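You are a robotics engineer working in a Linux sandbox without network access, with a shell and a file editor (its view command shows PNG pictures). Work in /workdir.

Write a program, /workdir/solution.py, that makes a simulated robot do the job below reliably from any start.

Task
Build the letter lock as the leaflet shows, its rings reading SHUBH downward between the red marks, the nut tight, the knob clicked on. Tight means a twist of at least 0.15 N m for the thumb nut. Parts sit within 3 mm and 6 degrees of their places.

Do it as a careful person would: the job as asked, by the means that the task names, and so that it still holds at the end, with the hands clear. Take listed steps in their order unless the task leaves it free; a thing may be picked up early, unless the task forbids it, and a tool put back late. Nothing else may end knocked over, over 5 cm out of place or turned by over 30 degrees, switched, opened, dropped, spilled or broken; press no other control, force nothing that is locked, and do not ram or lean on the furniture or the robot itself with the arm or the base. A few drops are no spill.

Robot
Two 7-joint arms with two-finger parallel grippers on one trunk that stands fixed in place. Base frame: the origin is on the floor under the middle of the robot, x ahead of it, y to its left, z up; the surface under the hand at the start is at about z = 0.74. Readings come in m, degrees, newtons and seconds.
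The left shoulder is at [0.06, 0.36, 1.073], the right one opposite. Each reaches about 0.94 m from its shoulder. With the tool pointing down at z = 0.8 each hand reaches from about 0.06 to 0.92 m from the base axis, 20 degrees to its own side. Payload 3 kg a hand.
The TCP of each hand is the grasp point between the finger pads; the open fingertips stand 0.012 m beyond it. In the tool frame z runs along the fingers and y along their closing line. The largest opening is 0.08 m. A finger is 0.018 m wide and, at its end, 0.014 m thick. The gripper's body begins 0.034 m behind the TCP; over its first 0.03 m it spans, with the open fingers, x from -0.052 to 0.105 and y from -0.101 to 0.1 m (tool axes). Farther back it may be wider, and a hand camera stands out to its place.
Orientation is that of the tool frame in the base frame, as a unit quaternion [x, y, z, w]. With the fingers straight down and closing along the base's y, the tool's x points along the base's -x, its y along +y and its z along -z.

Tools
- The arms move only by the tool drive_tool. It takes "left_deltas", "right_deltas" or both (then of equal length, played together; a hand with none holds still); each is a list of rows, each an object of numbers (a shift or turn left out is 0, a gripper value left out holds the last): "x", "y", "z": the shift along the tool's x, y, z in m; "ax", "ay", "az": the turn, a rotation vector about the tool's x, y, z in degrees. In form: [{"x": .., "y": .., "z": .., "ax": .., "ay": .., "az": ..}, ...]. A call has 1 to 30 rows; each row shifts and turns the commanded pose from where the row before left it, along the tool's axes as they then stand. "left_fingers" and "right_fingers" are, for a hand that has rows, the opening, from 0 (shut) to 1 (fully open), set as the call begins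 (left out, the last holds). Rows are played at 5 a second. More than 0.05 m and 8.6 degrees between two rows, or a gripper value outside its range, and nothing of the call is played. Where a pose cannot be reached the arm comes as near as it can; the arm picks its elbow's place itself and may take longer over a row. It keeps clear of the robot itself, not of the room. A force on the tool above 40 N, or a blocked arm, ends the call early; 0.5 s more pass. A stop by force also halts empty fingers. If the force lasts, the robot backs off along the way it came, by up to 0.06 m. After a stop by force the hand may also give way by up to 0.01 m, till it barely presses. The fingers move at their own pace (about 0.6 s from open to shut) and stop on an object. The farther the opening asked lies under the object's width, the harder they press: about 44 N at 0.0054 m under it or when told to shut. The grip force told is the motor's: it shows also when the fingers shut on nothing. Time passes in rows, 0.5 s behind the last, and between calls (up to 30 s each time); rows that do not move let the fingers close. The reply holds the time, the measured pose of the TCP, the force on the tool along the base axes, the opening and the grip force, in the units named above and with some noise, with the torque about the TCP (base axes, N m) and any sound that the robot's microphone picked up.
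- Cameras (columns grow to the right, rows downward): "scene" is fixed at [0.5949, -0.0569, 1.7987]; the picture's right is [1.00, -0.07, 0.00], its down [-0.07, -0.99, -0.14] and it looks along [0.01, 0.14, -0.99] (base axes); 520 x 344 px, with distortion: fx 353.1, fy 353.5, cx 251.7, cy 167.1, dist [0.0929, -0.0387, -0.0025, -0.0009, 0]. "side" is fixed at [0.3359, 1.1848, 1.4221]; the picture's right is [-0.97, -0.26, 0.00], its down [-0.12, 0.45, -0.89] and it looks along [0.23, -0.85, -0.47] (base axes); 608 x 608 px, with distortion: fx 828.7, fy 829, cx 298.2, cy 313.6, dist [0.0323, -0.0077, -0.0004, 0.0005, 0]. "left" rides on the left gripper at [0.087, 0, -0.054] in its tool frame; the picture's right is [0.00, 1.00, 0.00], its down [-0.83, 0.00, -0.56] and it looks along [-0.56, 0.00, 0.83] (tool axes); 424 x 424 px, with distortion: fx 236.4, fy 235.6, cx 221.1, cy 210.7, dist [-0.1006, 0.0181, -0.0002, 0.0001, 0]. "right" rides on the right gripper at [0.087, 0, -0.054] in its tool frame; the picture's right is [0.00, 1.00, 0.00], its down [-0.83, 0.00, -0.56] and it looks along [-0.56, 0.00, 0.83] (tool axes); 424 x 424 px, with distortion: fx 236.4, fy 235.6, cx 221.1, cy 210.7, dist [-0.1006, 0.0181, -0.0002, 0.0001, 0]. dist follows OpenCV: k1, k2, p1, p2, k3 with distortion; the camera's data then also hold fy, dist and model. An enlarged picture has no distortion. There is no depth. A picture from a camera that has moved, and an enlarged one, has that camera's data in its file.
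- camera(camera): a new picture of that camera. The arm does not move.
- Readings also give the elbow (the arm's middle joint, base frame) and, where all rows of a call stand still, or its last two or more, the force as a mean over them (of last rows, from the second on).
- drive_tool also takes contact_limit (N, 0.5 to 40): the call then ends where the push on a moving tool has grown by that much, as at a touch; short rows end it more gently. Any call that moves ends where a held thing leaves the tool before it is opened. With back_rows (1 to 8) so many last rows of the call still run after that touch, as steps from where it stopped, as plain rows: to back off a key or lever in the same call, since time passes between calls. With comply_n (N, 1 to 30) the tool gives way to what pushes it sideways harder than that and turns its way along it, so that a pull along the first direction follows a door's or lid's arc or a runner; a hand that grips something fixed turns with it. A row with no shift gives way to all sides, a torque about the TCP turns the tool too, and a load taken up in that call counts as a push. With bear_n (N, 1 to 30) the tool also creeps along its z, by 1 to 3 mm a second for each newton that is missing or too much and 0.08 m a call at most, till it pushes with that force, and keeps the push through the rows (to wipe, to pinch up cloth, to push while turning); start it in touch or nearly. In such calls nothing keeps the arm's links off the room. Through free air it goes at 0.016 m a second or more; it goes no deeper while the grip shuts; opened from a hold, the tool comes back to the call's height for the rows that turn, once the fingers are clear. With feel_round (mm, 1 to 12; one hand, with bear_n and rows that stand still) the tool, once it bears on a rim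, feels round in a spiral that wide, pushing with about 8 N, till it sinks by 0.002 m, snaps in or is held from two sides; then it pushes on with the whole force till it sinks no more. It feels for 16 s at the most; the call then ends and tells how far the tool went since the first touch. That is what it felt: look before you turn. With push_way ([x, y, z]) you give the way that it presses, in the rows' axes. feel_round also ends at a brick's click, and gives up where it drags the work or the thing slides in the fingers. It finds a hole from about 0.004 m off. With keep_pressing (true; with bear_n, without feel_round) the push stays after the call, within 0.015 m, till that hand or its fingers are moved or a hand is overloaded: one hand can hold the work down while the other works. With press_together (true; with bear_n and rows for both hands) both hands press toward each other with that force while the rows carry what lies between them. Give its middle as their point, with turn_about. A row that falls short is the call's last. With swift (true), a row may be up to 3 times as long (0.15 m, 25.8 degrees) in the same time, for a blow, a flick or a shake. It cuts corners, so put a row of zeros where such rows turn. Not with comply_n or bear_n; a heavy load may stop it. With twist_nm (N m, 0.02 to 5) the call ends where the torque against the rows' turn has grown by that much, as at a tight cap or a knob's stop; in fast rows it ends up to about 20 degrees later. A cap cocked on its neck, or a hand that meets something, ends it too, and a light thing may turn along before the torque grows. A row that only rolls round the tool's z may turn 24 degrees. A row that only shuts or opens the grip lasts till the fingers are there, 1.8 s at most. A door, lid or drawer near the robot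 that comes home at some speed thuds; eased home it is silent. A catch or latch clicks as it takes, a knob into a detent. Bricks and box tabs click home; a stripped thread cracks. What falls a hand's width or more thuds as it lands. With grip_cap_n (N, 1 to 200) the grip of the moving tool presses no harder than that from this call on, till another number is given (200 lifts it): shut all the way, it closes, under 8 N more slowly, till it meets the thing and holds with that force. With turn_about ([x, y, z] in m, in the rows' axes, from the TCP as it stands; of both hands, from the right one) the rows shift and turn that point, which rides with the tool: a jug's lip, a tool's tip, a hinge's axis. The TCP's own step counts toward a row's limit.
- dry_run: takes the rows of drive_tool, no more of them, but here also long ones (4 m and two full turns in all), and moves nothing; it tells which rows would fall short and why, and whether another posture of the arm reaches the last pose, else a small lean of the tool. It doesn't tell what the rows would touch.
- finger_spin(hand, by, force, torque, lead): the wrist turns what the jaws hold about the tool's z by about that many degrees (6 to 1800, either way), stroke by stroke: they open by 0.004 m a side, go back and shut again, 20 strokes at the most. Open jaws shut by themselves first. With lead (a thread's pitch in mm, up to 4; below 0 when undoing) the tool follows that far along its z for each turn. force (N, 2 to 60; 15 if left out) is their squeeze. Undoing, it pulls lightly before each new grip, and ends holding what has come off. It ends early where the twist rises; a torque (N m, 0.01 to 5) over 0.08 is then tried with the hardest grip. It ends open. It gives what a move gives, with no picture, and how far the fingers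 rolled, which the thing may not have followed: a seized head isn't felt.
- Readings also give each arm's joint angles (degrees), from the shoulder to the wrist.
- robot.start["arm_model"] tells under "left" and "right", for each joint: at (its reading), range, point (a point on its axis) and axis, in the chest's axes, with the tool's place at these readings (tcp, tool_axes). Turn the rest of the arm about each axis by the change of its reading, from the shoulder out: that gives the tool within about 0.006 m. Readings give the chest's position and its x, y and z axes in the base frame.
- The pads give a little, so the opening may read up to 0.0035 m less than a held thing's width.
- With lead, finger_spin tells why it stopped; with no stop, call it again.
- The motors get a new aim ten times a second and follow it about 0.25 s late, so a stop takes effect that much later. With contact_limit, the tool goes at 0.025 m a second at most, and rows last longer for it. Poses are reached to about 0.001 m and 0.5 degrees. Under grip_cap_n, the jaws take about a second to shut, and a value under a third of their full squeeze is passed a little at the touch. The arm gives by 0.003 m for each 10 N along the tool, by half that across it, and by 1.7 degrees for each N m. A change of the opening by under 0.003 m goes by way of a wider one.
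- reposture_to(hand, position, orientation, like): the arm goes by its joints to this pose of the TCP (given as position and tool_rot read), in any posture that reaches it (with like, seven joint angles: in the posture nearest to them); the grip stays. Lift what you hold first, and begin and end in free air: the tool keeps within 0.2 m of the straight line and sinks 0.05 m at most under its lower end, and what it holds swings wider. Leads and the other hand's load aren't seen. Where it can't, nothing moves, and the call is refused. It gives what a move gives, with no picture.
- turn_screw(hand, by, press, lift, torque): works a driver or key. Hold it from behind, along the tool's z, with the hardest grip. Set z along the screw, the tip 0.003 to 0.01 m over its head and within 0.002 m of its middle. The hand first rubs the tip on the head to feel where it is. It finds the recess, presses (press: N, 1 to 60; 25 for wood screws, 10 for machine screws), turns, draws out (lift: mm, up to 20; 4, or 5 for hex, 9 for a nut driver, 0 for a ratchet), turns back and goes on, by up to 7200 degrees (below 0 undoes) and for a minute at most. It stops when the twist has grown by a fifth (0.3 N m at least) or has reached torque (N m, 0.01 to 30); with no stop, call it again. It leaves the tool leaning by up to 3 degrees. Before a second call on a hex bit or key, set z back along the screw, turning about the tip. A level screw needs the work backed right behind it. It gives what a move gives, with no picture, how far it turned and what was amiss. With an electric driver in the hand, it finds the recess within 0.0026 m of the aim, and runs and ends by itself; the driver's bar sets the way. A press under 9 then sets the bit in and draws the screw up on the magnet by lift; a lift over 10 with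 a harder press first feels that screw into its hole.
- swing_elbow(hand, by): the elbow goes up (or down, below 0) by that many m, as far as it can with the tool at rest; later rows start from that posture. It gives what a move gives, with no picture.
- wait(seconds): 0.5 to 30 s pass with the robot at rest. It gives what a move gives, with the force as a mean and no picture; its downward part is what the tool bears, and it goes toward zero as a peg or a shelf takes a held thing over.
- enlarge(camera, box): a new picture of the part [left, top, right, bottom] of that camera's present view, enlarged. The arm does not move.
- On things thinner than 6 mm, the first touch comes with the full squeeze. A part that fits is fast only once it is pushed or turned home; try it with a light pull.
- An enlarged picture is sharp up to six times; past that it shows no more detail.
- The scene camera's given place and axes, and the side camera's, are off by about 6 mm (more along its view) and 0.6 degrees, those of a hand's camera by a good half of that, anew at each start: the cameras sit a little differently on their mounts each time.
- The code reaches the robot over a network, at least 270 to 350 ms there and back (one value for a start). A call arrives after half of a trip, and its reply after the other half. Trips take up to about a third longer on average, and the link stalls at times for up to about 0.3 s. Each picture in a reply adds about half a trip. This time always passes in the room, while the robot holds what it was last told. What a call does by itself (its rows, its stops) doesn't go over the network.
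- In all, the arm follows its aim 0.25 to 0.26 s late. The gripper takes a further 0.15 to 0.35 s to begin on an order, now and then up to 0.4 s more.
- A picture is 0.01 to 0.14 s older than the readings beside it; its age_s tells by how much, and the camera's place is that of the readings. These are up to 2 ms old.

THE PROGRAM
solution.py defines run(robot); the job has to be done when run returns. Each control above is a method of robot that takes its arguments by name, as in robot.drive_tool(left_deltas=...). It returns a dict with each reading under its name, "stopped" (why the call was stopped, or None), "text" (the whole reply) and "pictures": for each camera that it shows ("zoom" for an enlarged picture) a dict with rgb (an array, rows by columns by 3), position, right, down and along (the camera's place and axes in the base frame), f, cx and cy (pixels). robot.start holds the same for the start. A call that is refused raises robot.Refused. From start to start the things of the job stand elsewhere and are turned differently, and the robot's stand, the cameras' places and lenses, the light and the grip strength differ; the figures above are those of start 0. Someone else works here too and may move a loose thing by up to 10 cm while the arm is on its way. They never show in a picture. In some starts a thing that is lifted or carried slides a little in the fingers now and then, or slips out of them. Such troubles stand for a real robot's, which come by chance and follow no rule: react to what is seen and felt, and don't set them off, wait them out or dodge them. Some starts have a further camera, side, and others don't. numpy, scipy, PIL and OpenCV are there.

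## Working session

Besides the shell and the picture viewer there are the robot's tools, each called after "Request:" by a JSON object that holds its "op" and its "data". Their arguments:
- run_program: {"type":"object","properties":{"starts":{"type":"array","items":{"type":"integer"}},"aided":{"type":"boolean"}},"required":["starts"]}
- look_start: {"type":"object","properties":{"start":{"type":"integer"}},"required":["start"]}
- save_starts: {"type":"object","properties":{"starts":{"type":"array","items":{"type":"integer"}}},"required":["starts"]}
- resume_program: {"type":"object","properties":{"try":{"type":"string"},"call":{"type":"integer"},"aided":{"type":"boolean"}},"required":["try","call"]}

Start 0 reads:
time_s: 0.0
left_position: [0.5382, 0.2852, 1.1124]
left_tool_rot: [0.0, 1.0, 0.0, 0.0]
left_ft_force: [0.2, 0.7, -0.3]
left_ft_torque: [-0.01, -0.02, -0.03]
left_opening: 0.0801
left_gripper_force: 0.1
left_joint angles: [3.8, -12.6, 4.8, 126.5, 1.1, 66.1, 8.0]
left_elbow: [0.0726, 0.354, 1.3997]
right_position: [0.5343, -0.1454, 1.0191]
right_tool_rot: [0.0, 1.0, 0.0, 0.0]
right_ft_force: [-0.4, -0.4, -0.8]
right_ft_torque: [0.0, -0.01, -0.01]
right_opening: 0.08
right_gripper_force: 0.0
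right_joint angles: [19.7, -1.2, 4.6, 128.1, 0.1, 53.1, 24.2]
right_elbow: [0.1286, -0.3263, 1.3898]
chest position: [0.0001, 0.0, 1.0729]
chest axes: [[1.0, 0.0004, 0.0], [-0.0004, 1.0, 0.0], [0.0, 0.0, 1.0]]
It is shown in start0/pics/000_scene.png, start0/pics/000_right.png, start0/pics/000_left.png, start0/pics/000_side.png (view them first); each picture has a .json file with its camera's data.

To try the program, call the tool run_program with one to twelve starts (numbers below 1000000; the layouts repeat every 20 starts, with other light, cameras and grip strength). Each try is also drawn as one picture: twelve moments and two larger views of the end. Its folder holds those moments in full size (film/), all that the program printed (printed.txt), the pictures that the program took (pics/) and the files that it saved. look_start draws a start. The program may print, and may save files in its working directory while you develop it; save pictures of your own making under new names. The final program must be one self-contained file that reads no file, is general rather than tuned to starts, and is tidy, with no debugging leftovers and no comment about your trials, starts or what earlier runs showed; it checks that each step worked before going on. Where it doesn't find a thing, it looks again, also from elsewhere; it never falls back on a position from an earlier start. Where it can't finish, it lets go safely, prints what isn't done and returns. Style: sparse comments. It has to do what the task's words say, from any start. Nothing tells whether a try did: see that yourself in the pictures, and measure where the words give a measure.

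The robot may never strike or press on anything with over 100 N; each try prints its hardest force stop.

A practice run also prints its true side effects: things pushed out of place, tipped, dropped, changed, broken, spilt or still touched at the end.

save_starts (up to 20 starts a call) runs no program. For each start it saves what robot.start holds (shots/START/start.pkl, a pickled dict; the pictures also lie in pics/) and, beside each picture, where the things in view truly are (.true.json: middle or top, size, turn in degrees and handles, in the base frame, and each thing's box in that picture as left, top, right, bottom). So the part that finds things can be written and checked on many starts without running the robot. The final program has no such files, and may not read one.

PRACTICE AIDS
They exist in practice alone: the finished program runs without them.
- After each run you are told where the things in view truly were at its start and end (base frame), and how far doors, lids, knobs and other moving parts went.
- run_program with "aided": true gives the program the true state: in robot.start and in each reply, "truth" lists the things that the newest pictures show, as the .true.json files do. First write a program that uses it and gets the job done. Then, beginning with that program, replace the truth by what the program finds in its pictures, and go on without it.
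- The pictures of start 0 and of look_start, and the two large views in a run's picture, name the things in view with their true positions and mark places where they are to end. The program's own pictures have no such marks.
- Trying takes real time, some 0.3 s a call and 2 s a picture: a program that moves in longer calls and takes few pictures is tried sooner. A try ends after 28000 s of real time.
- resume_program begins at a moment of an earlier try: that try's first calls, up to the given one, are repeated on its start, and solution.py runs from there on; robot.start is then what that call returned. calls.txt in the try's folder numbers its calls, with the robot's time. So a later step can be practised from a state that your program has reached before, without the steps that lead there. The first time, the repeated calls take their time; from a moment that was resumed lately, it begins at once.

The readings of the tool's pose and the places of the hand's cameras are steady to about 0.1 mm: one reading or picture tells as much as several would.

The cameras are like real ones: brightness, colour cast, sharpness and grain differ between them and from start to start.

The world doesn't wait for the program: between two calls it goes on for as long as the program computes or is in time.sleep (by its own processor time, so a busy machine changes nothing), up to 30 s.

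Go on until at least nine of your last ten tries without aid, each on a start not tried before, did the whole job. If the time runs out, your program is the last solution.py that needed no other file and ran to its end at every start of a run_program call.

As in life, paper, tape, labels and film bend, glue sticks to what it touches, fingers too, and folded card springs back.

```bash
cd /workdir; ls -laR . | head -50; cat start0/pics/*.json; nproc; free -g; python3 -V; pip list 2>/dev/null
```

```text
.:
total 16
drwxr-xr-x  4 agent agent 4096 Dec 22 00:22 .
drwxr-xr-x 22 root  root  4096 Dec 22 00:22 ..
drwxr-xr-x  2 agent agent 4096 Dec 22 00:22 pics
drwxr-xr-x  3 agent agent 4096 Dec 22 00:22 start0

./pics:
total 8
drwxr-xr-x 2 agent agent 4096 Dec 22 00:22 .
drwxr-xr-x 4 agent agent 4096 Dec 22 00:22 ..

./start0:
total 12
drwxr-xr-x 3 agent agent 4096 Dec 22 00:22 .
drwxr-xr-x 4 agent agent 4096 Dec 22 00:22 ..
drwxr-xr-x 2 agent agent 4096 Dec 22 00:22 pics

./start0/pics:
total 1232
drwxr-xr-x 2 agent agent   4096 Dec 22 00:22 .
drwxr-xr-x 3 agent agent   4096 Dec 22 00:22 ..
-rw-r--r-- 1 agent agent    274 Jan  1  1970 000_left.json
-rw-r--r-- 1 agent agent 249979 Jan  1  1970 000_left.png
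-rw-r--r-- 1 agent agent    274 Jan  1  1970 000_right.json
-rw-r--r-- 1 agent agent 216552 Jan  1  1970 000_right.png
-rw-r--r-- 1 agent agent    278 Jan  1  1970 000_scene.json
-rw-r--r-- 1 agent agent 276298 Jan  1  1970 000_scene.png
-rw-r--r-- 1 agent agent    276 Jan  1  1970 000_side.json
-rw-r--r-- 1 agent agent 486495 Jan  1  1970 000_side.png
{"position": [0.4517, 0.2849, 1.1661], "right": [-0.0017, 1.0, -0.0014], "down": [0.826, 0.0022, 0.5638], "along": [0.5638, -0.0002, -0.826], "f": 236.4, "cx": 221.1, "cy": 210.7, "fy": 235.6, "dist": [-0.1006, 0.0181, -0.0002, 0.0001, 0], "model": "radial", "age_s": 0.044}{"position": [0.4481, -0.1456, 1.073], "right": [-0.0017, 1.0, -0.0016], "down": [0.826, 0.0023, 0.5637], "along": [0.5637, -0.0004, -0.826], "f": 236.4, "cx": 221.1, "cy": 210.7, "fy": 235.6, "dist": [-0.1006, 0.0181, -0.0002, 0.0001, 0], "model": "radial", "age_s": 0.024}{"position": [0.5949, -0.0569, 1.7987], "right": [0.9975, -0.0709, 0.0], "down": [-0.0702, -0.987, -0.1443], "along": [0.0102, 0.1439, -0.9895], "f": 353.1, "cx": 251.7, "cy": 167.1, "fy": 353.5, "dist": [0.0929, -0.0387, -0.0025, -0.0009, 0], "model": "radial", "age_s": 0.046}{"position": [0.3359, 1.1848, 1.4221], "right": [-0.9653, -0.261, 0.0], "down": [-0.1214, 0.4489, -0.8853], "along": [0.2311, -0.8546, -0.465], "f": 828.7, "cx": 298.2, "cy": 313.6, "fy": 829.0, "dist": [0.0323, -0.0077, -0.0004, 0.0005, 0], "model": "radial", "age_s": 0.024}2
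               total        used        free      shared  buff/cache   available
Mem:               3           0           3           0           0           3
Swap:              0           0           0
Python 3.13.15
```

View /workdir/start0/pics/000_scene.png

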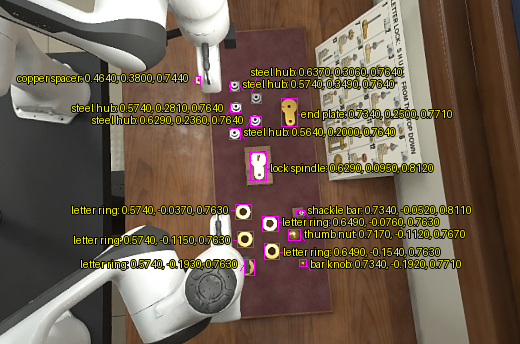

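View /workdir/start0/pics/000_right.png

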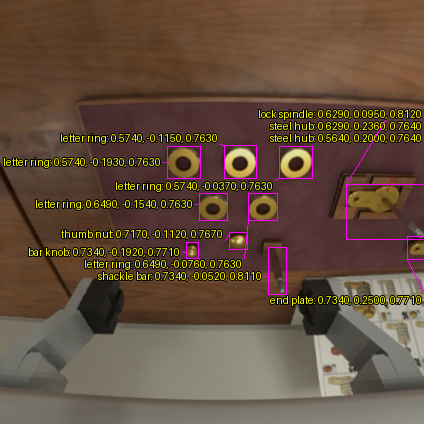

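View /workdir/start0/pics/000_left.png

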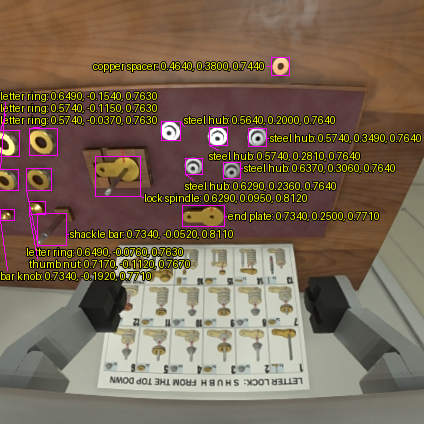

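View /workdir/start0/pics/000_side.png

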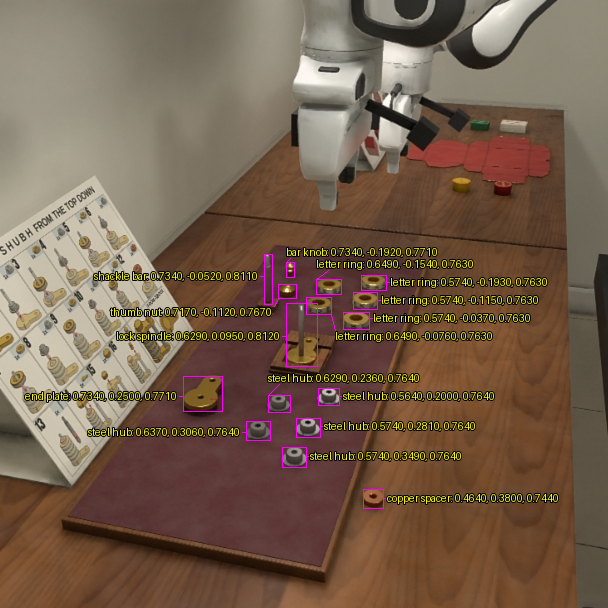

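Request:
{"op": "save_starts", "data": {"starts": [0,1,2,3,4,5,6,7,8,9,10,11,12,13,14,15,16,17,18,19]}}

```text
shots/0: start.pkl, pics/000_scene.true.json, pics/000_right.true.json, pics/000_left.true.json, pics/000_side.true.json
shots/1: start.pkl, pics/000_scene.true.json, pics/000_right.true.json, pics/000_left.true.json, pics/000_side.true.json
shots/2: start.pkl, pics/000_scene.true.json, pics/000_right.true.json, pics/000_left.true.json, pics/000_side.true.json
shots/3: start.pkl, pics/000_scene.true.json, pics/000_right.true.json, pics/000_left.true.json, pics/000_side.true.json
shots/4: start.pkl, pics/000_scene.true.json, pics/000_right.true.json, pics/000_left.true.json, pics/000_side.true.json
shots/5: start.pkl, pics/000_scene.true.json, pics/000_right.true.json, pics/000_left.true.json, pics/000_side.true.json
shots/6: start.pkl, pics/000_scene.true.json, pics/000_right.true.json, pics/000_left.true.json, pics/000_side.true.json
shots/7: start.pkl, pics/000_scene.true.json, pics/000_right.true.json, pics/000_left.true.json, pics/000_side.true.json
shots/8: start.pkl, pics/000_scene.true.json, pics/000_right.true.json, pics/000_left.true.json, pics/000_side.true.json
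shots/9: start.pkl, pics/000_scene.true.json, pics/000_right.true.json, pics/000_left.true.json, pics/000_side.true.json
shots/10: start.pkl, pics/000_scene.true.json, pics/000_right.true.json, pics/000_left.true.json, pics/000_side.true.json
shots/11: start.pkl, pics/000_scene.true.json, pics/000_right.true.json, pics/000_left.true.json, pics/000_side.true.json
shots/12: start.pkl, pics/000_scene.true.json, pics/000_right.true.json, pics/000_left.true.json, pics/000_side.true.json
shots/13: start.pkl, pics/000_scene.true.json, pics/000_right.true.json, pics/000_left.true.json, pics/000_side.true.json
shots/14: start.pkl, pics/000_scene.true.json, pics/000_right.true.json, pics/000_left.true.json, pics/000_side.true.json
shots/15: start.pkl, pics/000_scene.true.json, pics/000_right.true.json, pics/000_left.true.json, pics/000_side.true.json
shots/16: start.pkl, pics/000_scene.true.json, pics/000_right.true.json, pics/000_left.true.json, pics/000_side.true.json
shots/17: start.pkl, pics/000_scene.true.json, pics/000_right.true.json, pics/000_left.true.json, pics/000_side.true.json
shots/18: start.pkl, pics/000_scene.true.json, pics/000_right.true.json, pics/000_left.true.json, pics/000_side.true.json
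shots/19: start.pkl, pics/000_scene.true.json, pics/000_right.true.json, pics/000_left.true.json, pics/000_side.true.json
```

```bash
cd /workdir; ls shots shots/0 shots/0/pics; cat shots/0/pics/*scene.true.json; python3 -c "
import pickle,numpy,scipy,cv2,PIL
print(numpy.__version__,scipy.__version__,cv2.__version__,PIL.__version__)
d=pickle.load(open('shots/0/start.pkl','rb'))
for k,v in d.items():
    if k=='pictures':
        for c,p in v.items(): print(c,{a:(b if a!='rgb' else b.shape) for a,b in p.items()})
    else: print(k,v)
"
```

```text
shots:
0
1
10
11
12
13
14
15
16
17
18
19
2
3
4
5
6
7
8
9

shots/0:
pics
start.pkl

shots/0/pics:
000_left.json
000_left.png
000_left.true.json
000_right.json
000_right.png
000_right.true.json
000_scene.json
000_scene.png
000_scene.true.json
000_side.json
000_side.png
000_side.true.json
{"time_s": 0.0, "things": [{"name": "steel hub", "centre": [0.564, 0.2, 0.764], "size": [0.032, 0.03, 0.012], "yaw": 131.0, "tilt": 0, "foot_top_z": [0.758, 0.77], "box": [229, 128, 240, 139]}, {"name": "letter ring", "centre": [0.574, -0.037, 0.763], "size": [0.044, 0.044, 0.01], "yaw": -20.0, "tilt": 0, "foot_top_z": [0.758, 0.768], "box": [235, 204, 251, 219]}, {"name": "steel hub", "centre": [0.574, 0.281, 0.764], "size": [0.032, 0.03, 0.012], "yaw": -90.0, "tilt": 0, "foot_top_z": [0.758, 0.77], "box": [230, 103, 241, 112]}, {"name": "letter ring", "centre": [0.574, -0.115, 0.763], "size": [0.044, 0.044, 0.01], "yaw": 110.0, "tilt": 0, "foot_top_z": [0.758, 0.768], "box": [237, 231, 253, 247]}, {"name": "steel hub", "centre": [0.574, 0.349, 0.764], "size": [0.032, 0.03, 0.012], "yaw": -90.0, "tilt": 0, "foot_top_z": [0.758, 0.77], "box": [230, 81, 239, 91]}, {"name": "letter ring", "centre": [0.574, -0.193, 0.763], "size": [0.044, 0.044, 0.01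], "yaw": -130.0, "tilt": 0, "foot_top_z": [0.758, 0.768], "box": [244, 259, 254, 275]}, {"name": "steel hub", "centre": [0.629, 0.236, 0.764], "size": [0.032, 0.03, 0.012], "yaw": -122.0, "tilt": 0, "foot_top_z": [0.758, 0.77], "box": [250, 116, 261, 126]}, {"name": "letter ring", "centre": [0.649, -0.076, 0.763], "size": [0.044, 0.044, 0.01], "yaw": 40.0, "tilt": 0, "foot_top_z": [0.758, 0.768], "box": [262, 216, 278, 231]}, {"name": "steel hub", "centre": [0.637, 0.306, 0.764], "size": [0.032, 0.03, 0.012], "yaw": 150.0, "tilt": 0, "foot_top_z": [0.758, 0.77], "box": [251, 93, 261, 103]}, {"name": "letter ring", "centre": [0.649, -0.154, 0.763], "size": [0.044, 0.044, 0.01], "yaw": -70.0, "tilt": 0, "foot_top_z": [0.758, 0.768], "box": [264, 243, 279, 259]}, {"name": "copper spacer", "centre": [0.464, 0.38, 0.744], "size": [0.026, 0.025, 0.008], "yaw": 6.0, "tilt": 180, "foot_top_z": [0.74, 0.748], "box": [195, 76, 200, 85]}, {"name": "shackle bar", "centre": [0.734, -0.052, 0.811], "size": [0.013, 0.013, 0.096], "yaw": -90.0, "tilt": 0, "foot_top_z": [0.762, 0.859], "box": [296, 210, 304, 215]}, {"name": "end plate", "centre": [0.734, 0.25, 0.771], "size": [0.084, 0.048, 0.008], "yaw": -90.0, "tilt": 0, "foot_top_z": [0.767, 0.775], "box": [281, 98, 297, 126]}, {"name": "thumb nut", "centre": [0.717, -0.112, 0.767], "size": [0.03, 0.03, 0.018], "yaw": 77.0, "tilt": 0, "foot_top_z": [0.758, 0.776], "box": [288, 229, 300, 240]}, {"name": "bar knob", "centre": [0.734, -0.192, 0.771], "size": [0.017, 0.017, 0.026], "yaw": -90.0, "tilt": 0, "foot_top_z": [0.758, 0.784], "box": [299, 259, 306, 266]}, {"name": "lock spindle", "centre": [0.629, 0.095, 0.812], "size": [0.084, 0.048, 0.097], "yaw": -90.0, "tilt": 0, "foot_top_z": [0.764, 0.861], "box": [250, 152, 266, 180]}]}2.3.5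 1.16.1 4.12.0 12.3.0
stopped None
text time_s: 0.0
left_position: [0.5382, 0.2852, 1.1124]
left_tool_rot: [0.0, 1.0, 0.0, 0.0]
left_ft_force: [0.2, 0.7, -0.3]
left_ft_torque: [-0.01, -0.02, -0.03]
left_opening: 0.0801
left_gripper_force: 0.1
left_joint angles: [3.8, -12.6, 4.8, 126.5, 1.1, 66.1, 8.0]
left_elbow: [0.0726, 0.354, 1.3997]
right_position: [0.5343, -0.1454, 1.0191]
right_tool_rot: [0.0, 1.0, 0.0, 0.0]
right_ft_force: [-0.4, -0.4, -0.8]
right_ft_torque: [0.0, -0.01, -0.01]
right_opening: 0.08
right_gripper_force: 0.0
right_joint angles: [19.7, -1.2, 4.6, 128.1, 0.1, 53.1, 24.2]
right_elbow: [0.1286, -0.3263, 1.3898]
chest position: [0.0001, 0.0, 1.0729]
chest axes: [[1.0, 0.0004, 0.0], [-0.0004, 1.0, 0.0], [0.0, 0.0, 1.0]]
time_s 0.0
left_position [0.5382, 0.2852, 1.1124]
left_tool_rot [0.0, 1.0, 0.0, 0.0]
left_ft_force [0.2, 0.7, -0.3]
left_ft_torque [-0.01, -0.02, -0.03]
left_opening 0.0801
left_gripper_force 0.1
left_joint angles [3.8, -12.6, 4.8, 126.5, 1.1, 66.1, 8.0]
left_elbow [0.0726, 0.354, 1.3997]
right_position [0.5343, -0.1454, 1.0191]
right_tool_rot [0.0, 1.0, 0.0, 0.0]
right_ft_force [-0.4, -0.4, -0.8]
right_ft_torque [0.0, -0.01, -0.01]
right_opening 0.08
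right_gripper_force 0.0
right_joint angles [19.7, -1.2, 4.6, 128.1, 0.1, 53.1, 24.2]
right_elbow [0.1286, -0.3263, 1.3898]
chest position [0.0001, 0.0, 1.0729]
chest axes [[1.0, 0.0004, 0.0], [-0.0004, 1.0, 0.0], [0.0, 0.0, 1.0]]
scene {'position': array([ 0.5949, -0.0569,  1.7987]), 'right': array([ 0.9975, -0.0709,  0.    ]), 'down': array([-0.0702, -0.987 , -0.1443]), 'along': array([ 0.0102,  0.1439, -0.9895]), 'f': 353.1, 'cx': 251.7, 'cy': 167.1, 'fy': 353.5, 'dist': array([ 0.0929, -0.0387, -0.0025, -0.0009,  0.    ]), 'model': 'radial', 'age_s': 0.046, 'rgb': (344, 520, 3)}
right {'position': array([ 0.4481, -0.1456,  1.073 ]), 'right': array([-0.0017,  1.    , -0.0016]), 'down': array([0.826 , 0.0023, 0.5637]), 'along': array([ 5.637e-01, -4.000e-04, -8.260e-01]), 'f': 236.4, 'cx': 221.1, 'cy': 210.7, 'fy': 235.6, 'dist': array([-1.006e-01,  1.810e-02, -2.000e-04,  1.000e-04,  0.000e+00]), 'model': 'radial', 'age_s': 0.024, 'rgb': (424, 424, 3)}
left {'position': array([0.4517, 0.2849, 1.1661]), 'right': array([-0.0017,  1.    , -0.0014]), 'down': array([0.826 , 0.0022, 0.5638]), 'along': array([ 5.638e-01, -2.000e-04, -8.260e-01]), 'f': 236.4, 'cx': 221.1, 'cy': 210.7, 'fy': 235.6, 'dist': array([-1.006e-01,  1.810e-02, -2.000e-04,  1.000e-04,  0.000e+00]), 'model': 'radial', 'age_s': 0.044, 'rgb': (424, 424, 3)}
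side {'position': array([0.3359, 1.1848, 1.4221]), 'right': array([-0.9653, -0.261 ,  0.    ]), 'down': array([-0.1214,  0.4489, -0.8853]), 'along': array([ 0.2311, -0.8546, -0.465 ]), 'f': 828.7, 'cx': 298.2, 'cy': 313.6, 'fy': 829.0, 'dist': array([ 0.0323, -0.0077, -0.0004,  0.0005,  0.    ]), 'model': 'radial', 'age_s': 0.024, 'rgb': (608, 608, 3)}
arm_model {'left': {'at': [3.83, -12.63, 4.76, 126.48, 1.14, 66.12, 8.04], 'range': [[-164.0, 164.0], [-99.0, 99.0], [-164.0, 164.0], [6.0, 174.0], [-164.0, 164.0], [-33.0, 179.0], [-209.0, 119.0]], 'point': [[0.06, 0.36, 0.0], [0.06, 0.36, 0.0], [-0.009, 0.3646, 0.3084], [0.0706, 0.3524, 0.3263], [0.4512, 0.2971, 0.2463], [0.4512, 0.2971, 0.2463], [0.5383, 0.2849, 0.1393]], 'axis': [[0.0, 0.0, -1.0], [0.0669, 0.9978, 0.0], [0.2182, -0.0146, -0.9758], [0.1475, 0.9889, 0.0182], [-0.9054, 0.1276, 0.4049], [0.1395, 0.9902, 0.0], [0.0001, 0.0, 1.0]], 'slides': [False, False, False, False, False, False, False], 'tcp': [0.5383, 0.2849, 0.0393], 'tool_axes': [[-1.0, -0.0004, 0.0001], [-0.0004, 1.0, 0.0], [-0.0001, 0.0, -1.0]]}, 'right': {'at': [19.66, -1.23, 4.63, 128.13, 0.12, 53.09, 24.2], 'range': [[-164.0, 164.0], [-99.0, 99.0], [-164.0, 164.0], [6.0, 174.0], [-164.0, 164.0], [-33.0, 179.0], [-209.0, 119.0]], 'point': [[0.06, -0.36, 0.0], [0.06, -0.36, 0.0], [0.0536, -0.3623, 0.3159], [0.1288, -0.3283, 0.3177], [0.4539, -0.1819, 0.1531], [0.4539, -0.1819, 0.1531], [0.5342, -0.1458, 0.0461]], 'axis': [[0.0, 0.0, 1.0], [-0.3365, 0.9417, 0.0], [-0.0203, -0.0072, 0.9998], [-0.4114, 0.9114, -0.0017], [0.7293, 0.3281, -0.6005], [-0.4103, 0.9119, -0.0001], [0.0001, -0.0001, -1.0]], 'slides': [False, False, False, False, False, False, False], 'tcp': [0.5342, -0.1458, -0.0539], 'tool_axes': [[-1.0, -0.0004, -0.0001], [-0.0004, 1.0, -0.0001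], [0.0001, -0.0001, -1.0]]}}
```

```bash
cd /workdir; cat > montage.py <<'E'
import sys,cv2,numpy as np
def montage(files,out,cols,scale=1.0,labels=None):
    ims=[cv2.imread(f) if isinstance(f,str) else f for f in files]
    ims=[cv2.resize(i,None,fx=scale,fy=scale,interpolation=cv2.INTER_CUBIC if scale>1 else cv2.INTER_AREA) for i in ims]
    h=max(i.shape[0] for i in ims);w=max(i.shape[1] for i in ims)
    rows=(len(ims)+cols-1)//cols
    M=np.zeros((rows*h,cols*w,3),np.uint8)
    for k,i in enumerate(ims):
        r,c=divmod(k,cols)
        M[r*h:r*h+i.shape[0],c*w:c*w+i.shape[1]]=i
        if labels: cv2.putText(M,str(labels[k]),(c*w+3,r*h+14),0,0.5,(0,255,0),1)
    cv2.imwrite(out,M)
if __name__=='__main__':
    montage(sys.argv[4:],sys.argv[1],int(sys.argv[2]),float(sys.argv[3]))
E
mkdir -p v; python3 -c "
from montage import *
montage([f'shots/{i}/pics/000_scene.png' for i in range(20)],'v/scenes.png',4,0.95,list(range(20)))
"
python3 -c "
import json,pickle,glob
for i in range(20):
    d=pickle.load(open(f'shots/{i}/start.pkl','rb'))
    print('==',i,d['left_position'],d['right_position'],list(d['pictures']),d['chest position'])
    T={}
    for f in glob.glob(f'shots/{i}/pics/*.true.json'):
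        for t in json.load(open(f))['things']: T[(t['name'],tuple(t['centre']))]=t
    for k in sorted(T):
        t=T[k]
        if i<4 or t['name'] not in('steel hub','letter ring'): print('  ',t['name'],t['centre'],t['size'] if i<4 else '',t['yaw'],t['tilt'])
"
```

```text
== 0 [0.5382, 0.2852, 1.1124] [0.5343, -0.1454, 1.0191] ['scene', 'right', 'left', 'side'] [0.0001, 0.0, 1.0729]
   bar knob [0.734, -0.192, 0.771] [0.017, 0.017, 0.026] -90.0 0
   copper spacer [0.464, 0.38, 0.744] [0.026, 0.025, 0.008] 6.0 180
   end plate [0.734, 0.25, 0.771] [0.084, 0.048, 0.008] -90.0 0
   letter ring [0.574, -0.193, 0.763] [0.044, 0.044, 0.01] -130.0 0
   letter ring [0.574, -0.115, 0.763] [0.044, 0.044, 0.01] 110.0 0
   letter ring [0.574, -0.037, 0.763] [0.044, 0.044, 0.01] -20.0 0
   letter ring [0.649, -0.154, 0.763] [0.044, 0.044, 0.01] -70.0 0
   letter ring [0.649, -0.076, 0.763] [0.044, 0.044, 0.01] 40.0 0
   lock spindle [0.629, 0.095, 0.812] [0.084, 0.048, 0.097] -90.0 0
   shackle bar [0.734, -0.052, 0.811] [0.013, 0.013, 0.096] -90.0 0
   steel hub [0.564, 0.2, 0.764] [0.032, 0.03, 0.012] 131.0 0
   steel hub [0.574, 0.281, 0.764] [0.032, 0.03, 0.012] -90.0 0
   steel hub [0.574, 0.349, 0.764] [0.032, 0.03, 0.012] -90.0 0
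   steel hub [0.629, 0.236, 0.764] [0.032, 0.03, 0.012] -122.0 0
   steel hub [0.637, 0.306, 0.764] [0.032, 0.03, 0.012] 150.0 0
   thumb nut [0.717, -0.112, 0.767] [0.03, 0.03, 0.018] 77.0 0
== 1 [0.5872, 0.1847, 1.0306] [0.5975, -0.2972, 1.0217] ['scene', 'right', 'left', 'side'] [-0.0002, -0.0, 1.073]
   bar knob [0.832, -0.322, 0.771] [0.017, 0.017, 0.026] 170.0 0
   copper spacer [0.805, 0.18, 0.762] [0.026, 0.025, 0.008] 29.0 0
   end plate [0.834, 0.1, 0.771] [0.084, 0.048, 0.008] -90.0 0
   letter ring [0.661, -0.19, 0.763] [0.044, 0.044, 0.01] -79.0 0
   letter ring [0.674, -0.343, 0.763] [0.044, 0.044, 0.01] -130.0 0
   letter ring [0.674, -0.265, 0.763] [0.044, 0.044, 0.01] 110.0 0
   letter ring [0.749, -0.304, 0.763] [0.044, 0.044, 0.01] -70.0 0
   letter ring [0.749, -0.226, 0.763] [0.044, 0.044, 0.01] 40.0 0
   lock spindle [0.729, -0.055, 0.812] [0.084, 0.048, 0.097] -90.0 0
   shackle bar [0.834, -0.202, 0.811] [0.013, 0.013, 0.096] -90.0 0
   steel hub [0.674, 0.063, 0.764] [0.032, 0.03, 0.012] -90.0 0
   steel hub [0.674, 0.131, 0.764] [0.032, 0.03, 0.012] -90.0 0
   steel hub [0.674, 0.199, 0.764] [0.032, 0.03, 0.012] -90.0 0
   steel hub [0.743, 0.11, 0.764] [0.032, 0.03, 0.012] 95.0 0
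   steel hub [0.744, 0.165, 0.764] [0.032, 0.03, 0.012] -90.0 0
   thumb nut [0.834, -0.277, 0.767] [0.03, 0.03, 0.018] -90.0 0
== 2 [0.5604, 0.2863, 1.0345] [0.5326, -0.2105, 1.0095] ['scene', 'right', 'left', 'side'] [-0.0001, -0.0001, 1.0729]
   bar knob [0.734, -0.242, 0.771] [0.017, 0.017, 0.026] -90.0 0
   copper spacer [0.772, 0.178, 0.762] [0.026, 0.025, 0.008] 4.0 0
   end plate [0.734, 0.2, 0.771] [0.084, 0.048, 0.008] -90.0 0
   letter ring [0.574, -0.243, 0.763] [0.044, 0.044, 0.01] -130.0 0
   letter ring [0.574, -0.165, 0.763] [0.044, 0.044, 0.01] 110.0 0
   letter ring [0.574, -0.087, 0.763] [0.044, 0.044, 0.01] -20.0 0
   letter ring [0.649, -0.204, 0.763] [0.044, 0.044, 0.01] -70.0 0
   letter ring [0.649, -0.126, 0.763] [0.044, 0.044, 0.01] 40.0 0
   lock spindle [0.629, 0.045, 0.812] [0.084, 0.048, 0.097] -90.0 0
   shackle bar [0.734, -0.102, 0.811] [0.013, 0.013, 0.096] -90.0 0
   steel hub [0.567, 0.225, 0.764] [0.032, 0.03, 0.012] -2.0 0
   steel hub [0.574, 0.163, 0.764] [0.032, 0.03, 0.012] -90.0 0
   steel hub [0.578, 0.284, 0.764] [0.032, 0.03, 0.012] 11.0 0
   steel hub [0.643, 0.21, 0.764] [0.032, 0.03, 0.012] -27.0 0
   steel hub [0.644, 0.265, 0.764] [0.032, 0.03, 0.012] -90.0 0
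   thumb nut [0.717, -0.173, 0.767] [0.03, 0.03, 0.018] -11.0 0
== 3 [0.4974, 0.2625, 1.0382] [0.5436, -0.286, 1.0459] ['scene', 'right', 'left', 'side'] [0.0002, -0.0, 1.0729]
   bar knob [0.734, -0.292, 0.771] [0.017, 0.017, 0.026] -90.0 0
   copper spacer [0.572, 0.003, 0.762] [0.026, 0.025, 0.008] -44.0 0
   end plate [0.734, 0.15, 0.771] [0.084, 0.048, 0.008] -90.0 0
   letter ring [0.56, -0.213, 0.763] [0.044, 0.044, 0.01] -50.0 0
   letter ring [0.574, -0.293, 0.763] [0.044, 0.044, 0.01] -130.0 0
   letter ring [0.574, -0.137, 0.763] [0.044, 0.044, 0.01] -20.0 0
   letter ring [0.649, -0.254, 0.763] [0.044, 0.044, 0.01] -70.0 0
   letter ring [0.649, -0.176, 0.763] [0.044, 0.044, 0.01] 40.0 0
   lock spindle [0.629, -0.005, 0.812] [0.084, 0.048, 0.097] -90.0 0
   shackle bar [0.734, -0.152, 0.811] [0.013, 0.013, 0.096] -90.0 0
   steel hub [0.557, 0.175, 0.764] [0.032, 0.03, 0.012] 154.0 0
   steel hub [0.574, 0.113, 0.764] [0.032, 0.03, 0.012] -90.0 0
   steel hub [0.574, 0.249, 0.764] [0.032, 0.03, 0.012] -90.0 0
   steel hub [0.638, 0.195, 0.764] [0.032, 0.03, 0.012] 96.0 0
   steel hub [0.644, 0.147, 0.764] [0.032, 0.03, 0.012] -90.0 0
   thumb nut [0.734, -0.227, 0.767] [0.03, 0.03, 0.018] -90.0 0
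== 4 [0.4786, 0.2842, 1.0553] [0.6339, -0.1369, 1.072] ['scene', 'right', 'left', 'side'] [0.0002, -0.0001, 1.073]
   bar knob [0.784, -0.192, 0.771]  -90.0 0
   copper spacer [0.603, 0.142, 0.762]  -150.0 0
   end plate [0.784, 0.25, 0.771]  -90.0 0
   lock spindle [0.679, 0.095, 0.812]  -90.0 0
   shackle bar [0.784, -0.052, 0.811]  -90.0 0
   thumb nut [0.784, -0.127, 0.767]  -90.0 0
== 5 [0.5657, 0.2158, 1.02] [0.4933, -0.2548, 1.0248] ['scene', 'right', 'left', 'side'] [-0.0, -0.0, 1.073]
   bar knob [0.784, -0.342, 0.771]  -90.0 0
   copper spacer [0.776, 0.173, 0.762]  -14.0 0
   end plate [0.784, 0.1, 0.771]  -90.0 0
   lock spindle [0.679, -0.055, 0.812]  -90.0 0
   shackle bar [0.784, -0.202, 0.811]  -90.0 0
   thumb nut [0.804, -0.262, 0.767]  148.0 0
== 6 [0.4876, 0.2269, 1.0109] [0.5613, -0.2608, 1.0579] ['scene', 'right', 'left', 'side'] [-0.0, 0.0, 1.0729]
   bar knob [0.766, -0.303, 0.771]  21.0 0
   copper spacer [0.772, -0.027, 0.762]  -100.0 0
   end plate [0.784, 0.15, 0.771]  -90.0 0
   lock spindle [0.679, -0.005, 0.812]  -90.0 0
   shackle bar [0.784, -0.152, 0.811]  -90.0 0
   thumb nut [0.784, -0.227, 0.767]  -90.0 0
== 7 [0.5077, 0.1936, 1.0227] [0.6037, -0.2487, 1.0889] ['scene', 'right', 'left', 'side'] [0.0, -0.0001, 1.073]
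   bar knob [0.739, -0.308, 0.771]  -104.0 0
   copper spacer [0.762, 0.357, 0.762]  72.0 0
   end plate [0.734, 0.15, 0.771]  -90.0 0
   lock spindle [0.629, -0.005, 0.812]  -90.0 0
   shackle bar [0.734, -0.152, 0.811]  -90.0 0
   thumb nut [0.734, -0.227, 0.767]  -90.0 0
== 8 [0.4395, 0.3084, 1.0596] [0.6029, -0.1345, 1.0834] ['scene', 'right', 'left', 'side'] [0.0001, -0.0, 1.0731]
   bar knob [0.834, -0.192, 0.771]  -90.0 0
   copper spacer [0.861, 0.309, 0.762]  79.0 0
   end plate [0.834, 0.25, 0.771]  -90.0 0
   lock spindle [0.729, 0.095, 0.812]  -90.0 0
   shackle bar [0.834, -0.052, 0.811]  -90.0 0
   thumb nut [0.834, -0.127, 0.767]  -90.0 0
== 9 [0.5681, 0.1848, 1.0591] [0.5188, -0.2585, 1.0638] ['scene', 'right', 'left', 'side'] [-0.0, 0.0, 1.073]
   bar knob [0.734, -0.292, 0.771]  -90.0 0
   copper spacer [0.776, 0.194, 0.762]  144.0 0
   end plate [0.734, 0.15, 0.771]  -90.0 0
   lock spindle [0.629, -0.005, 0.812]  -90.0 0
   shackle bar [0.734, -0.152, 0.811]  -90.0 0
   thumb nut [0.749, -0.213, 0.767]  -52.0 0
== 10 [0.5079, 0.2984, 1.022] [0.5687, -0.2498, 1.0256] ['scene', 'right', 'left', 'side'] [0.0001, 0.0, 1.0729]
   bar knob [0.734, -0.242, 0.771]  -90.0 0
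   copper spacer [0.72, 0.033, 0.762]  -132.0 0
   end plate [0.734, 0.2, 0.771]  -90.0 0
   lock spindle [0.629, 0.045, 0.812]  -90.0 0
   shackle bar [0.734, -0.102, 0.811]  -90.0 0
   thumb nut [0.734, -0.177, 0.767]  -90.0 0
== 11 [0.5392, 0.1575, 1.0798] [0.5534, -0.2425, 1.0965] ['scene', 'right', 'left', 'side'] [-0.0, 0.0001, 1.0729]
   bar knob [0.717, -0.322, 0.771]  92.0 0
   copper spacer [0.694, 0.008, 0.762]  -78.0 0
   end plate [0.734, 0.1, 0.771]  -90.0 0
   lock spindle [0.629, -0.055, 0.812]  -90.0 0
   shackle bar [0.734, -0.202, 0.811]  -90.0 0
   thumb nut [0.734, -0.277, 0.767]  -90.0 0
== 12 [0.5943, 0.2341, 1.0423] [0.5409, -0.3241, 1.0774] ['scene', 'right', 'left', 'side'] [0.0, 0.0, 1.073]
   bar knob [0.834, -0.342, 0.771]  -90.0 0
   copper spacer [0.676, 0.263, 0.762]  -16.0 0
   end plate [0.834, 0.1, 0.771]  -90.0 0
   lock spindle [0.729, -0.055, 0.812]  -90.0 0
   shackle bar [0.834, -0.202, 0.811]  -90.0 0
   thumb nut [0.834, -0.277, 0.767]  -90.0 0
== 13 [0.577, 0.304, 1.039] [0.5196, -0.1764, 1.0303] ['scene', 'right', 'left', 'side'] [-0.0003, 0.0002, 1.073]
   bar knob [0.734, -0.292, 0.771]  -90.0 0
   copper spacer [0.526, 0.073, 0.762]  5.0 0
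   end plate [0.734, 0.15, 0.771]  -90.0 0
   lock spindle [0.629, -0.005, 0.812]  -90.0 0
   shackle bar [0.734, -0.152, 0.811]  -90.0 0
   thumb nut [0.734, -0.227, 0.767]  -90.0 0
== 14 [0.5701, 0.2906, 1.0152] [0.6109, -0.3029, 1.0817] ['scene', 'right', 'left', 'side'] [-0.0, 0.0, 1.073]
   bar knob [0.784, -0.292, 0.771]  -90.0 0
   copper spacer [0.792, 0.354, 0.762]  -22.0 0
   end plate [0.784, 0.15, 0.771]  -90.0 0
   lock spindle [0.679, -0.005, 0.812]  -90.0 0
   shackle bar [0.784, -0.152, 0.811]  -90.0 0
   thumb nut [0.784, -0.227, 0.767]  -90.0 0
== 15 [0.5346, 0.2464, 1.0393] [0.6139, -0.22, 1.0813] ['scene', 'right', 'left', 'side'] [-0.0, 0.0, 1.073]
   bar knob [0.784, -0.242, 0.771]  -90.0 0
   copper spacer [0.771, 0.412, 0.762]  136.0 0
   end plate [0.784, 0.2, 0.771]  -90.0 0
   lock spindle [0.679, 0.045, 0.812]  -90.0 0
   shackle bar [0.784, -0.102, 0.811]  -90.0 0
   thumb nut [0.784, -0.177, 0.767]  -90.0 0
== 16 [0.5295, 0.3528, 1.0932] [0.5081, -0.1472, 1.1105] ['scene', 'right', 'left', 'side'] [-0.0001, 0.0001, 1.0732]
   bar knob [0.734, -0.192, 0.771]  -90.0 0
   copper spacer [0.772, 0.273, 0.762]  -31.0 0
   end plate [0.734, 0.25, 0.771]  -90.0 0
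   lock spindle [0.629, 0.095, 0.812]  -90.0 0
   shackle bar [0.734, -0.052, 0.811]  -90.0 0
   thumb nut [0.75, -0.131, 0.767]  -152.0 0
== 17 [0.6381, 0.2084, 1.0335] [0.5269, -0.1831, 1.081] ['scene', 'right', 'left', 'side'] [-0.0, 0.0, 1.0731]
   bar knob [0.751, -0.277, 0.771]  12.0 0
   copper spacer [0.828, -0.053, 0.744]  105.0 0
   end plate [0.734, 0.15, 0.771]  -90.0 0
   lock spindle [0.629, -0.005, 0.812]  -90.0 0
   shackle bar [0.734, -0.152, 0.811]  -90.0 0
   thumb nut [0.734, -0.227, 0.767]  -90.0 0
== 18 [0.5156, 0.3171, 1.1124] [0.5664, -0.1786, 1.0232] ['scene', 'right', 'left', 'side'] [0.0002, 0.0001, 1.0729]
   bar knob [0.784, -0.192, 0.771]  -90.0 0
   copper spacer [0.805, 0.045, 0.762]  -114.0 0
   end plate [0.784, 0.25, 0.771]  -90.0 0
   lock spindle [0.679, 0.095, 0.812]  -90.0 0
   shackle bar [0.784, -0.052, 0.811]  -90.0 0
   thumb nut [0.784, -0.127, 0.767]  -90.0 0
== 19 [0.631, 0.2055, 1.0172] [0.5103, -0.2867, 1.0772] ['scene', 'right', 'left', 'side'] [0.0, -0.0001, 1.0729]
   bar knob [0.834, -0.392, 0.771]  -90.0 0
   copper spacer [0.567, 0.125, 0.744]  -80.0 180
   end plate [0.834, 0.05, 0.771]  -90.0 0
   lock spindle [0.729, -0.105, 0.812]  -90.0 0
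   shackle bar [0.834, -0.252, 0.811]  -90.0 0
   thumb nut [0.834, -0.327, 0.767]  -90.0 0
```

View /workdir/v/scenes.png

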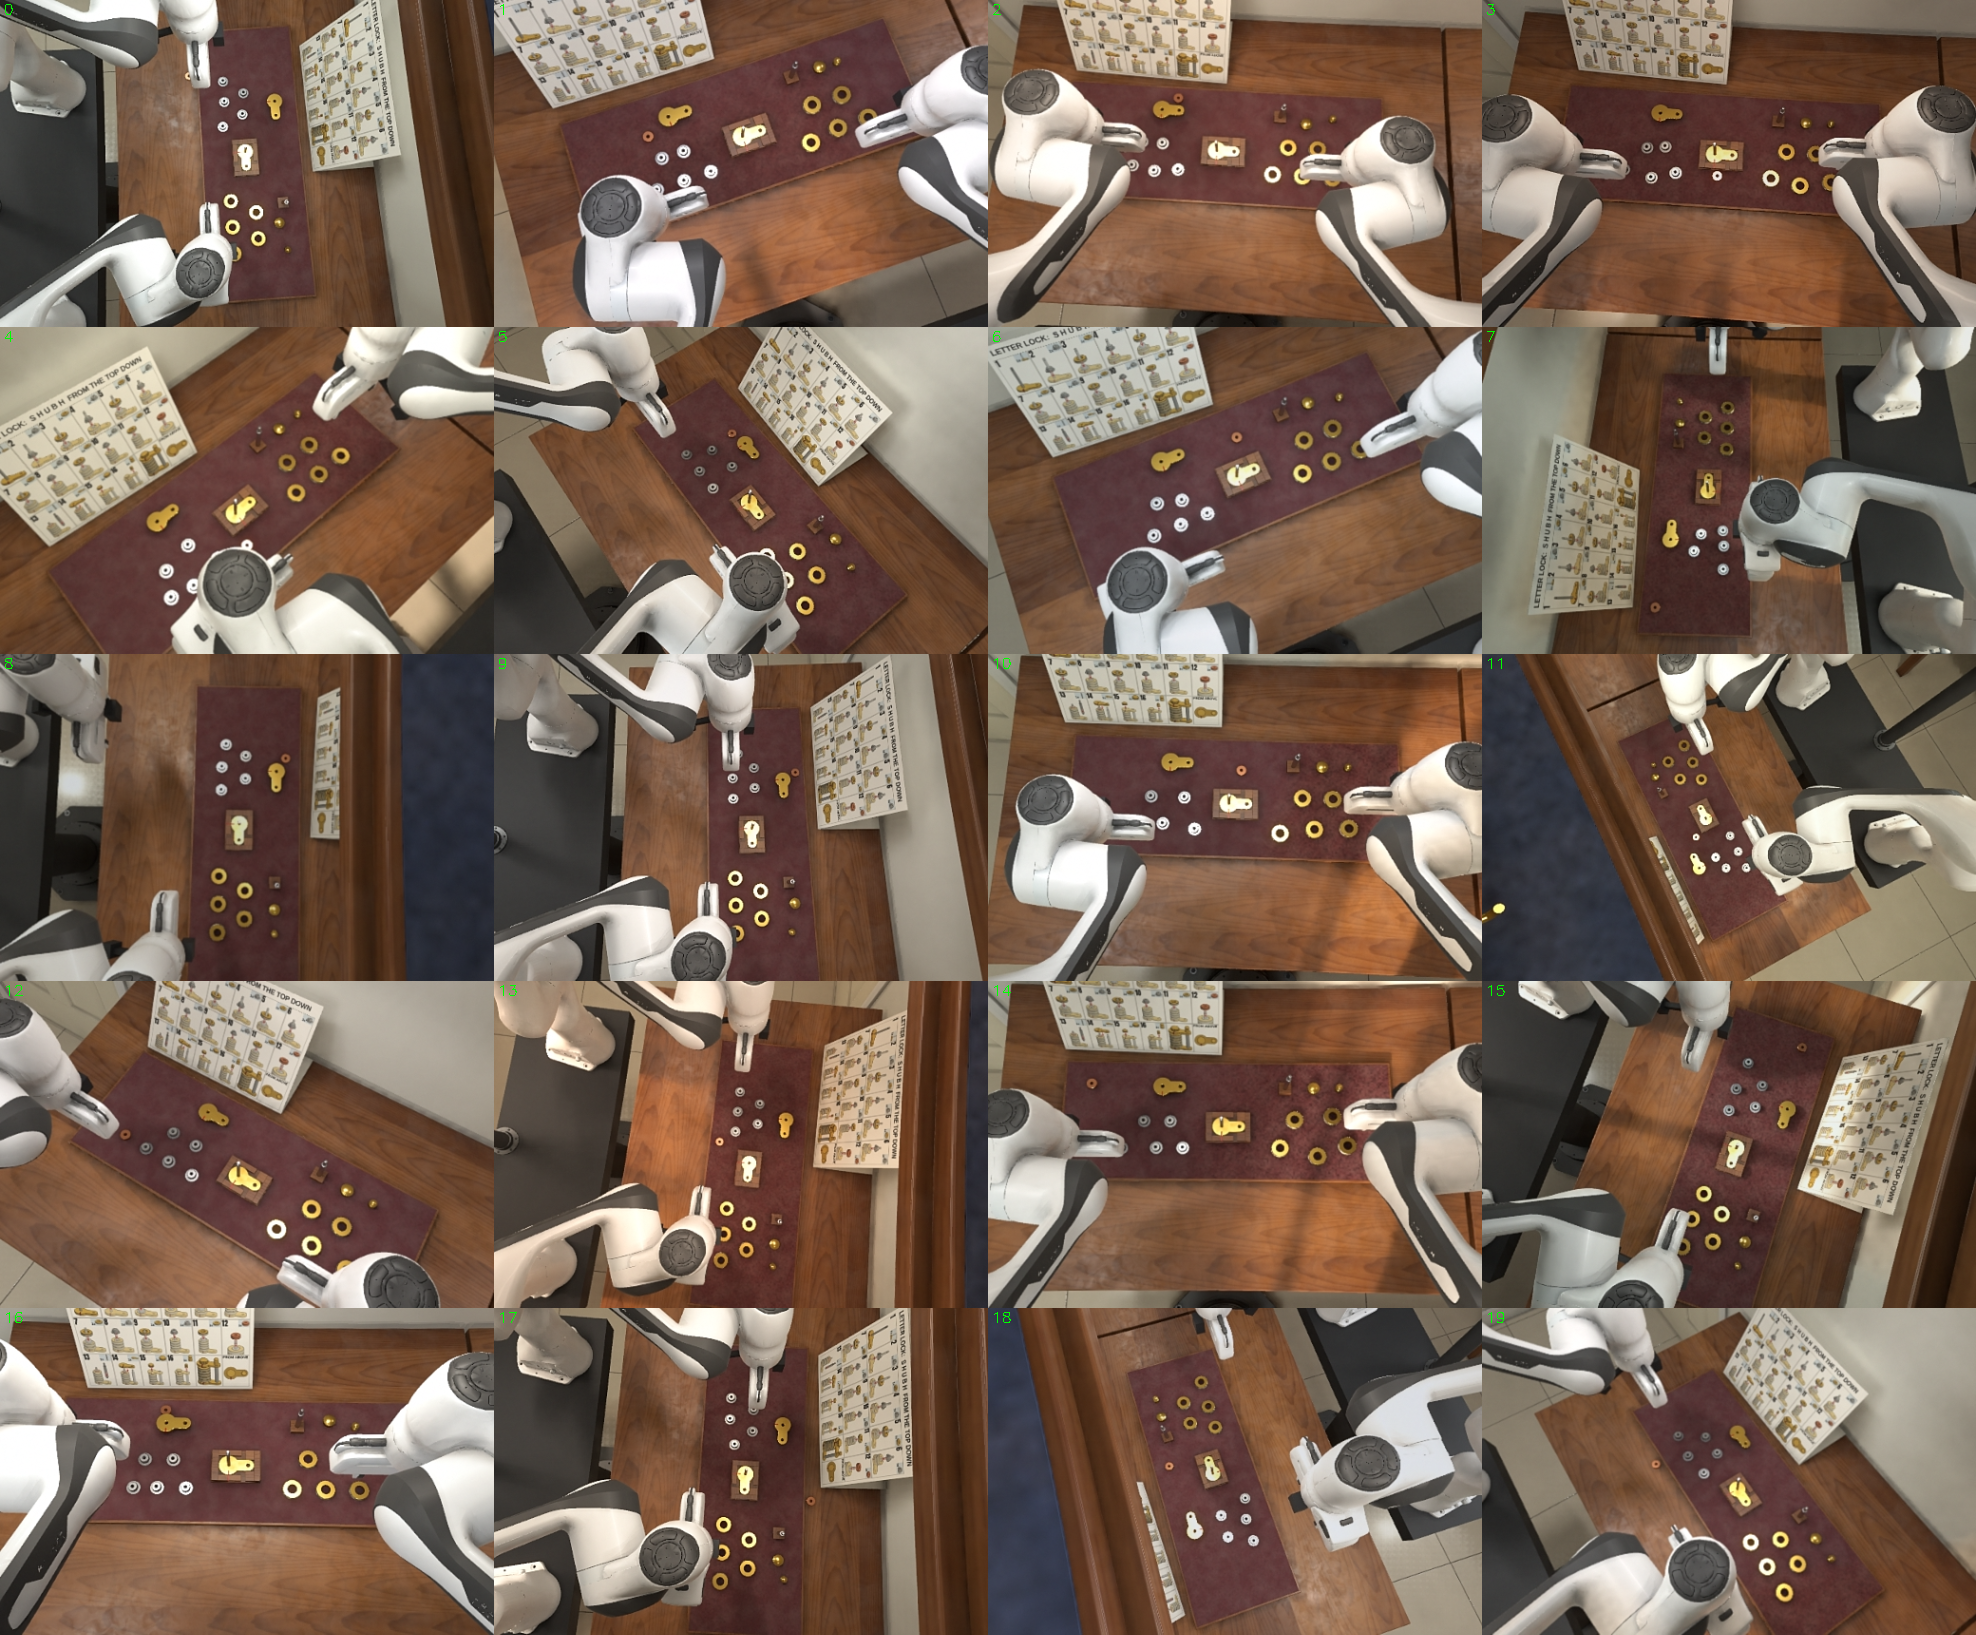

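```bash
cd /workdir; cat > lib.py <<'E'
import numpy as np, cv2, time
from scipy.spatial.transform import Rotation as Rot
DOWN=np.array([[-1.,0,0],[0,1,0],[0,0,-1]])
def Rz(a): return Rot.from_euler('z',a,degrees=True).as_matrix()
def Ry(a): return Rot.from_euler('y',a,degrees=True).as_matrix()
def Rx(a): return Rot.from_euler('x',a,degrees=True).as_matrix()
def ori(yaw=0,pitch=0): return Rz(yaw)@Ry(pitch)@DOWN
class Arm:
    def __init__(s,robot,side):
        s.robot=robot;s.side=side;s.last=robot.start
        s.p=np.array(robot.start[side+'_position']);s.R=Rot.from_quat(robot.start[side+'_tool_rot']).as_matrix()
    def meas(s):
        return np.array(s.last[s.side+'_position']),Rot.from_quat(s.last[s.side+'_tool_rot']).as_matrix()
    def sync(s): s.p,s.R=s.meas()
    def rows(s,p,R,step=0.045,turn=8):
        rv=Rot.from_matrix(s.R.T@R).as_rotvec(degrees=True)
        n=int(max(1,np.ceil(np.linalg.norm(p-s.p)/step),np.ceil(np.linalg.norm(rv)/turn)))
        out=[];Rc=s.R
        for i in range(n):
            d=Rc.T@(p-s.p)/n
            out.append(dict(x=d[0],y=d[1],z=d[2],ax=rv[0]/n,ay=rv[1]/n,az=rv[2]/n))
            Rc=Rc@Rot.from_rotvec(rv/n,degrees=True).as_matrix()
        return [{k:float(v) for k,v in r.items()} for r in out]
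    def drive(s,rows,fingers=None,**kw):
        kw[s.side+'_deltas']=rows
        if fingers is not None: kw[s.side+'_fingers']=float(fingers)
        s.last=s.robot.drive_tool(**kw)
        return s.last
    def move(s,p=None,R=None,step=0.045,turn=8,fingers=None,still=0,**kw):
        p=s.p if p is None else np.array(p,float);R=s.R if R is None else R
        rows=s.rows(p,R,step,turn)+[{'x':0.}]*still
        for i in range(0,len(rows),30):
            r=s.drive(rows[i:i+30],fingers,**kw)
            if r['stopped']:
                print('stopped',r['stopped']);s.sync();return r
        s.p,s.R=p,R
        return r
    def show(s,tag=''):
        r=s.last;k=s.side
        p,R=s.meas()
        print(tag,'t',r['time_s'],'p',p,'err',np.round((p-s.p)*1000,1),'rerr',np.round(Rot.from_matrix(R@s.R.T).as_rotvec(degrees=True),2),'F',r[k+'_ft_force'],'T',r[k+'_ft_torque'],'op',r[k+'_opening'],r[k+'_gripper_force'],'J',r[k+'_joint angles'],r['stopped'])
def save(name,pic): cv2.imwrite(name+'.png',pic['rgb'][...,::-1])
E
cat > solution.py <<'E'
import sys; sys.path.insert(0,'/workdir')
from lib import *
def run(robot):
    L=Arm(robot,'left')
    r=L.move([0.72,0.24,1.02],ori(0,-15)); L.show(); print(r['text']); print(r.keys(), list(r['pictures']))
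    r=robot.camera(camera='left')
    print(r['text'])
    r=robot.enlarge(camera='left',box=[50,50,370,370])
    print(r['text']); print({k:v if k!='rgb' else v.shape for k,v in r['pictures']['zoom'].items()})
    r=robot.enlarge(camera='left',box=[150,150,250,250])
    print({k:v if k!='rgb' else v.shape for k,v in r['pictures']['zoom'].items()})
    r=robot.enlarge(camera='left',box=[150,150,250,200])
    print({k:v if k!='rgb' else v.shape for k,v in r['pictures']['zoom'].items()})
E
```

```text
(no output)
```

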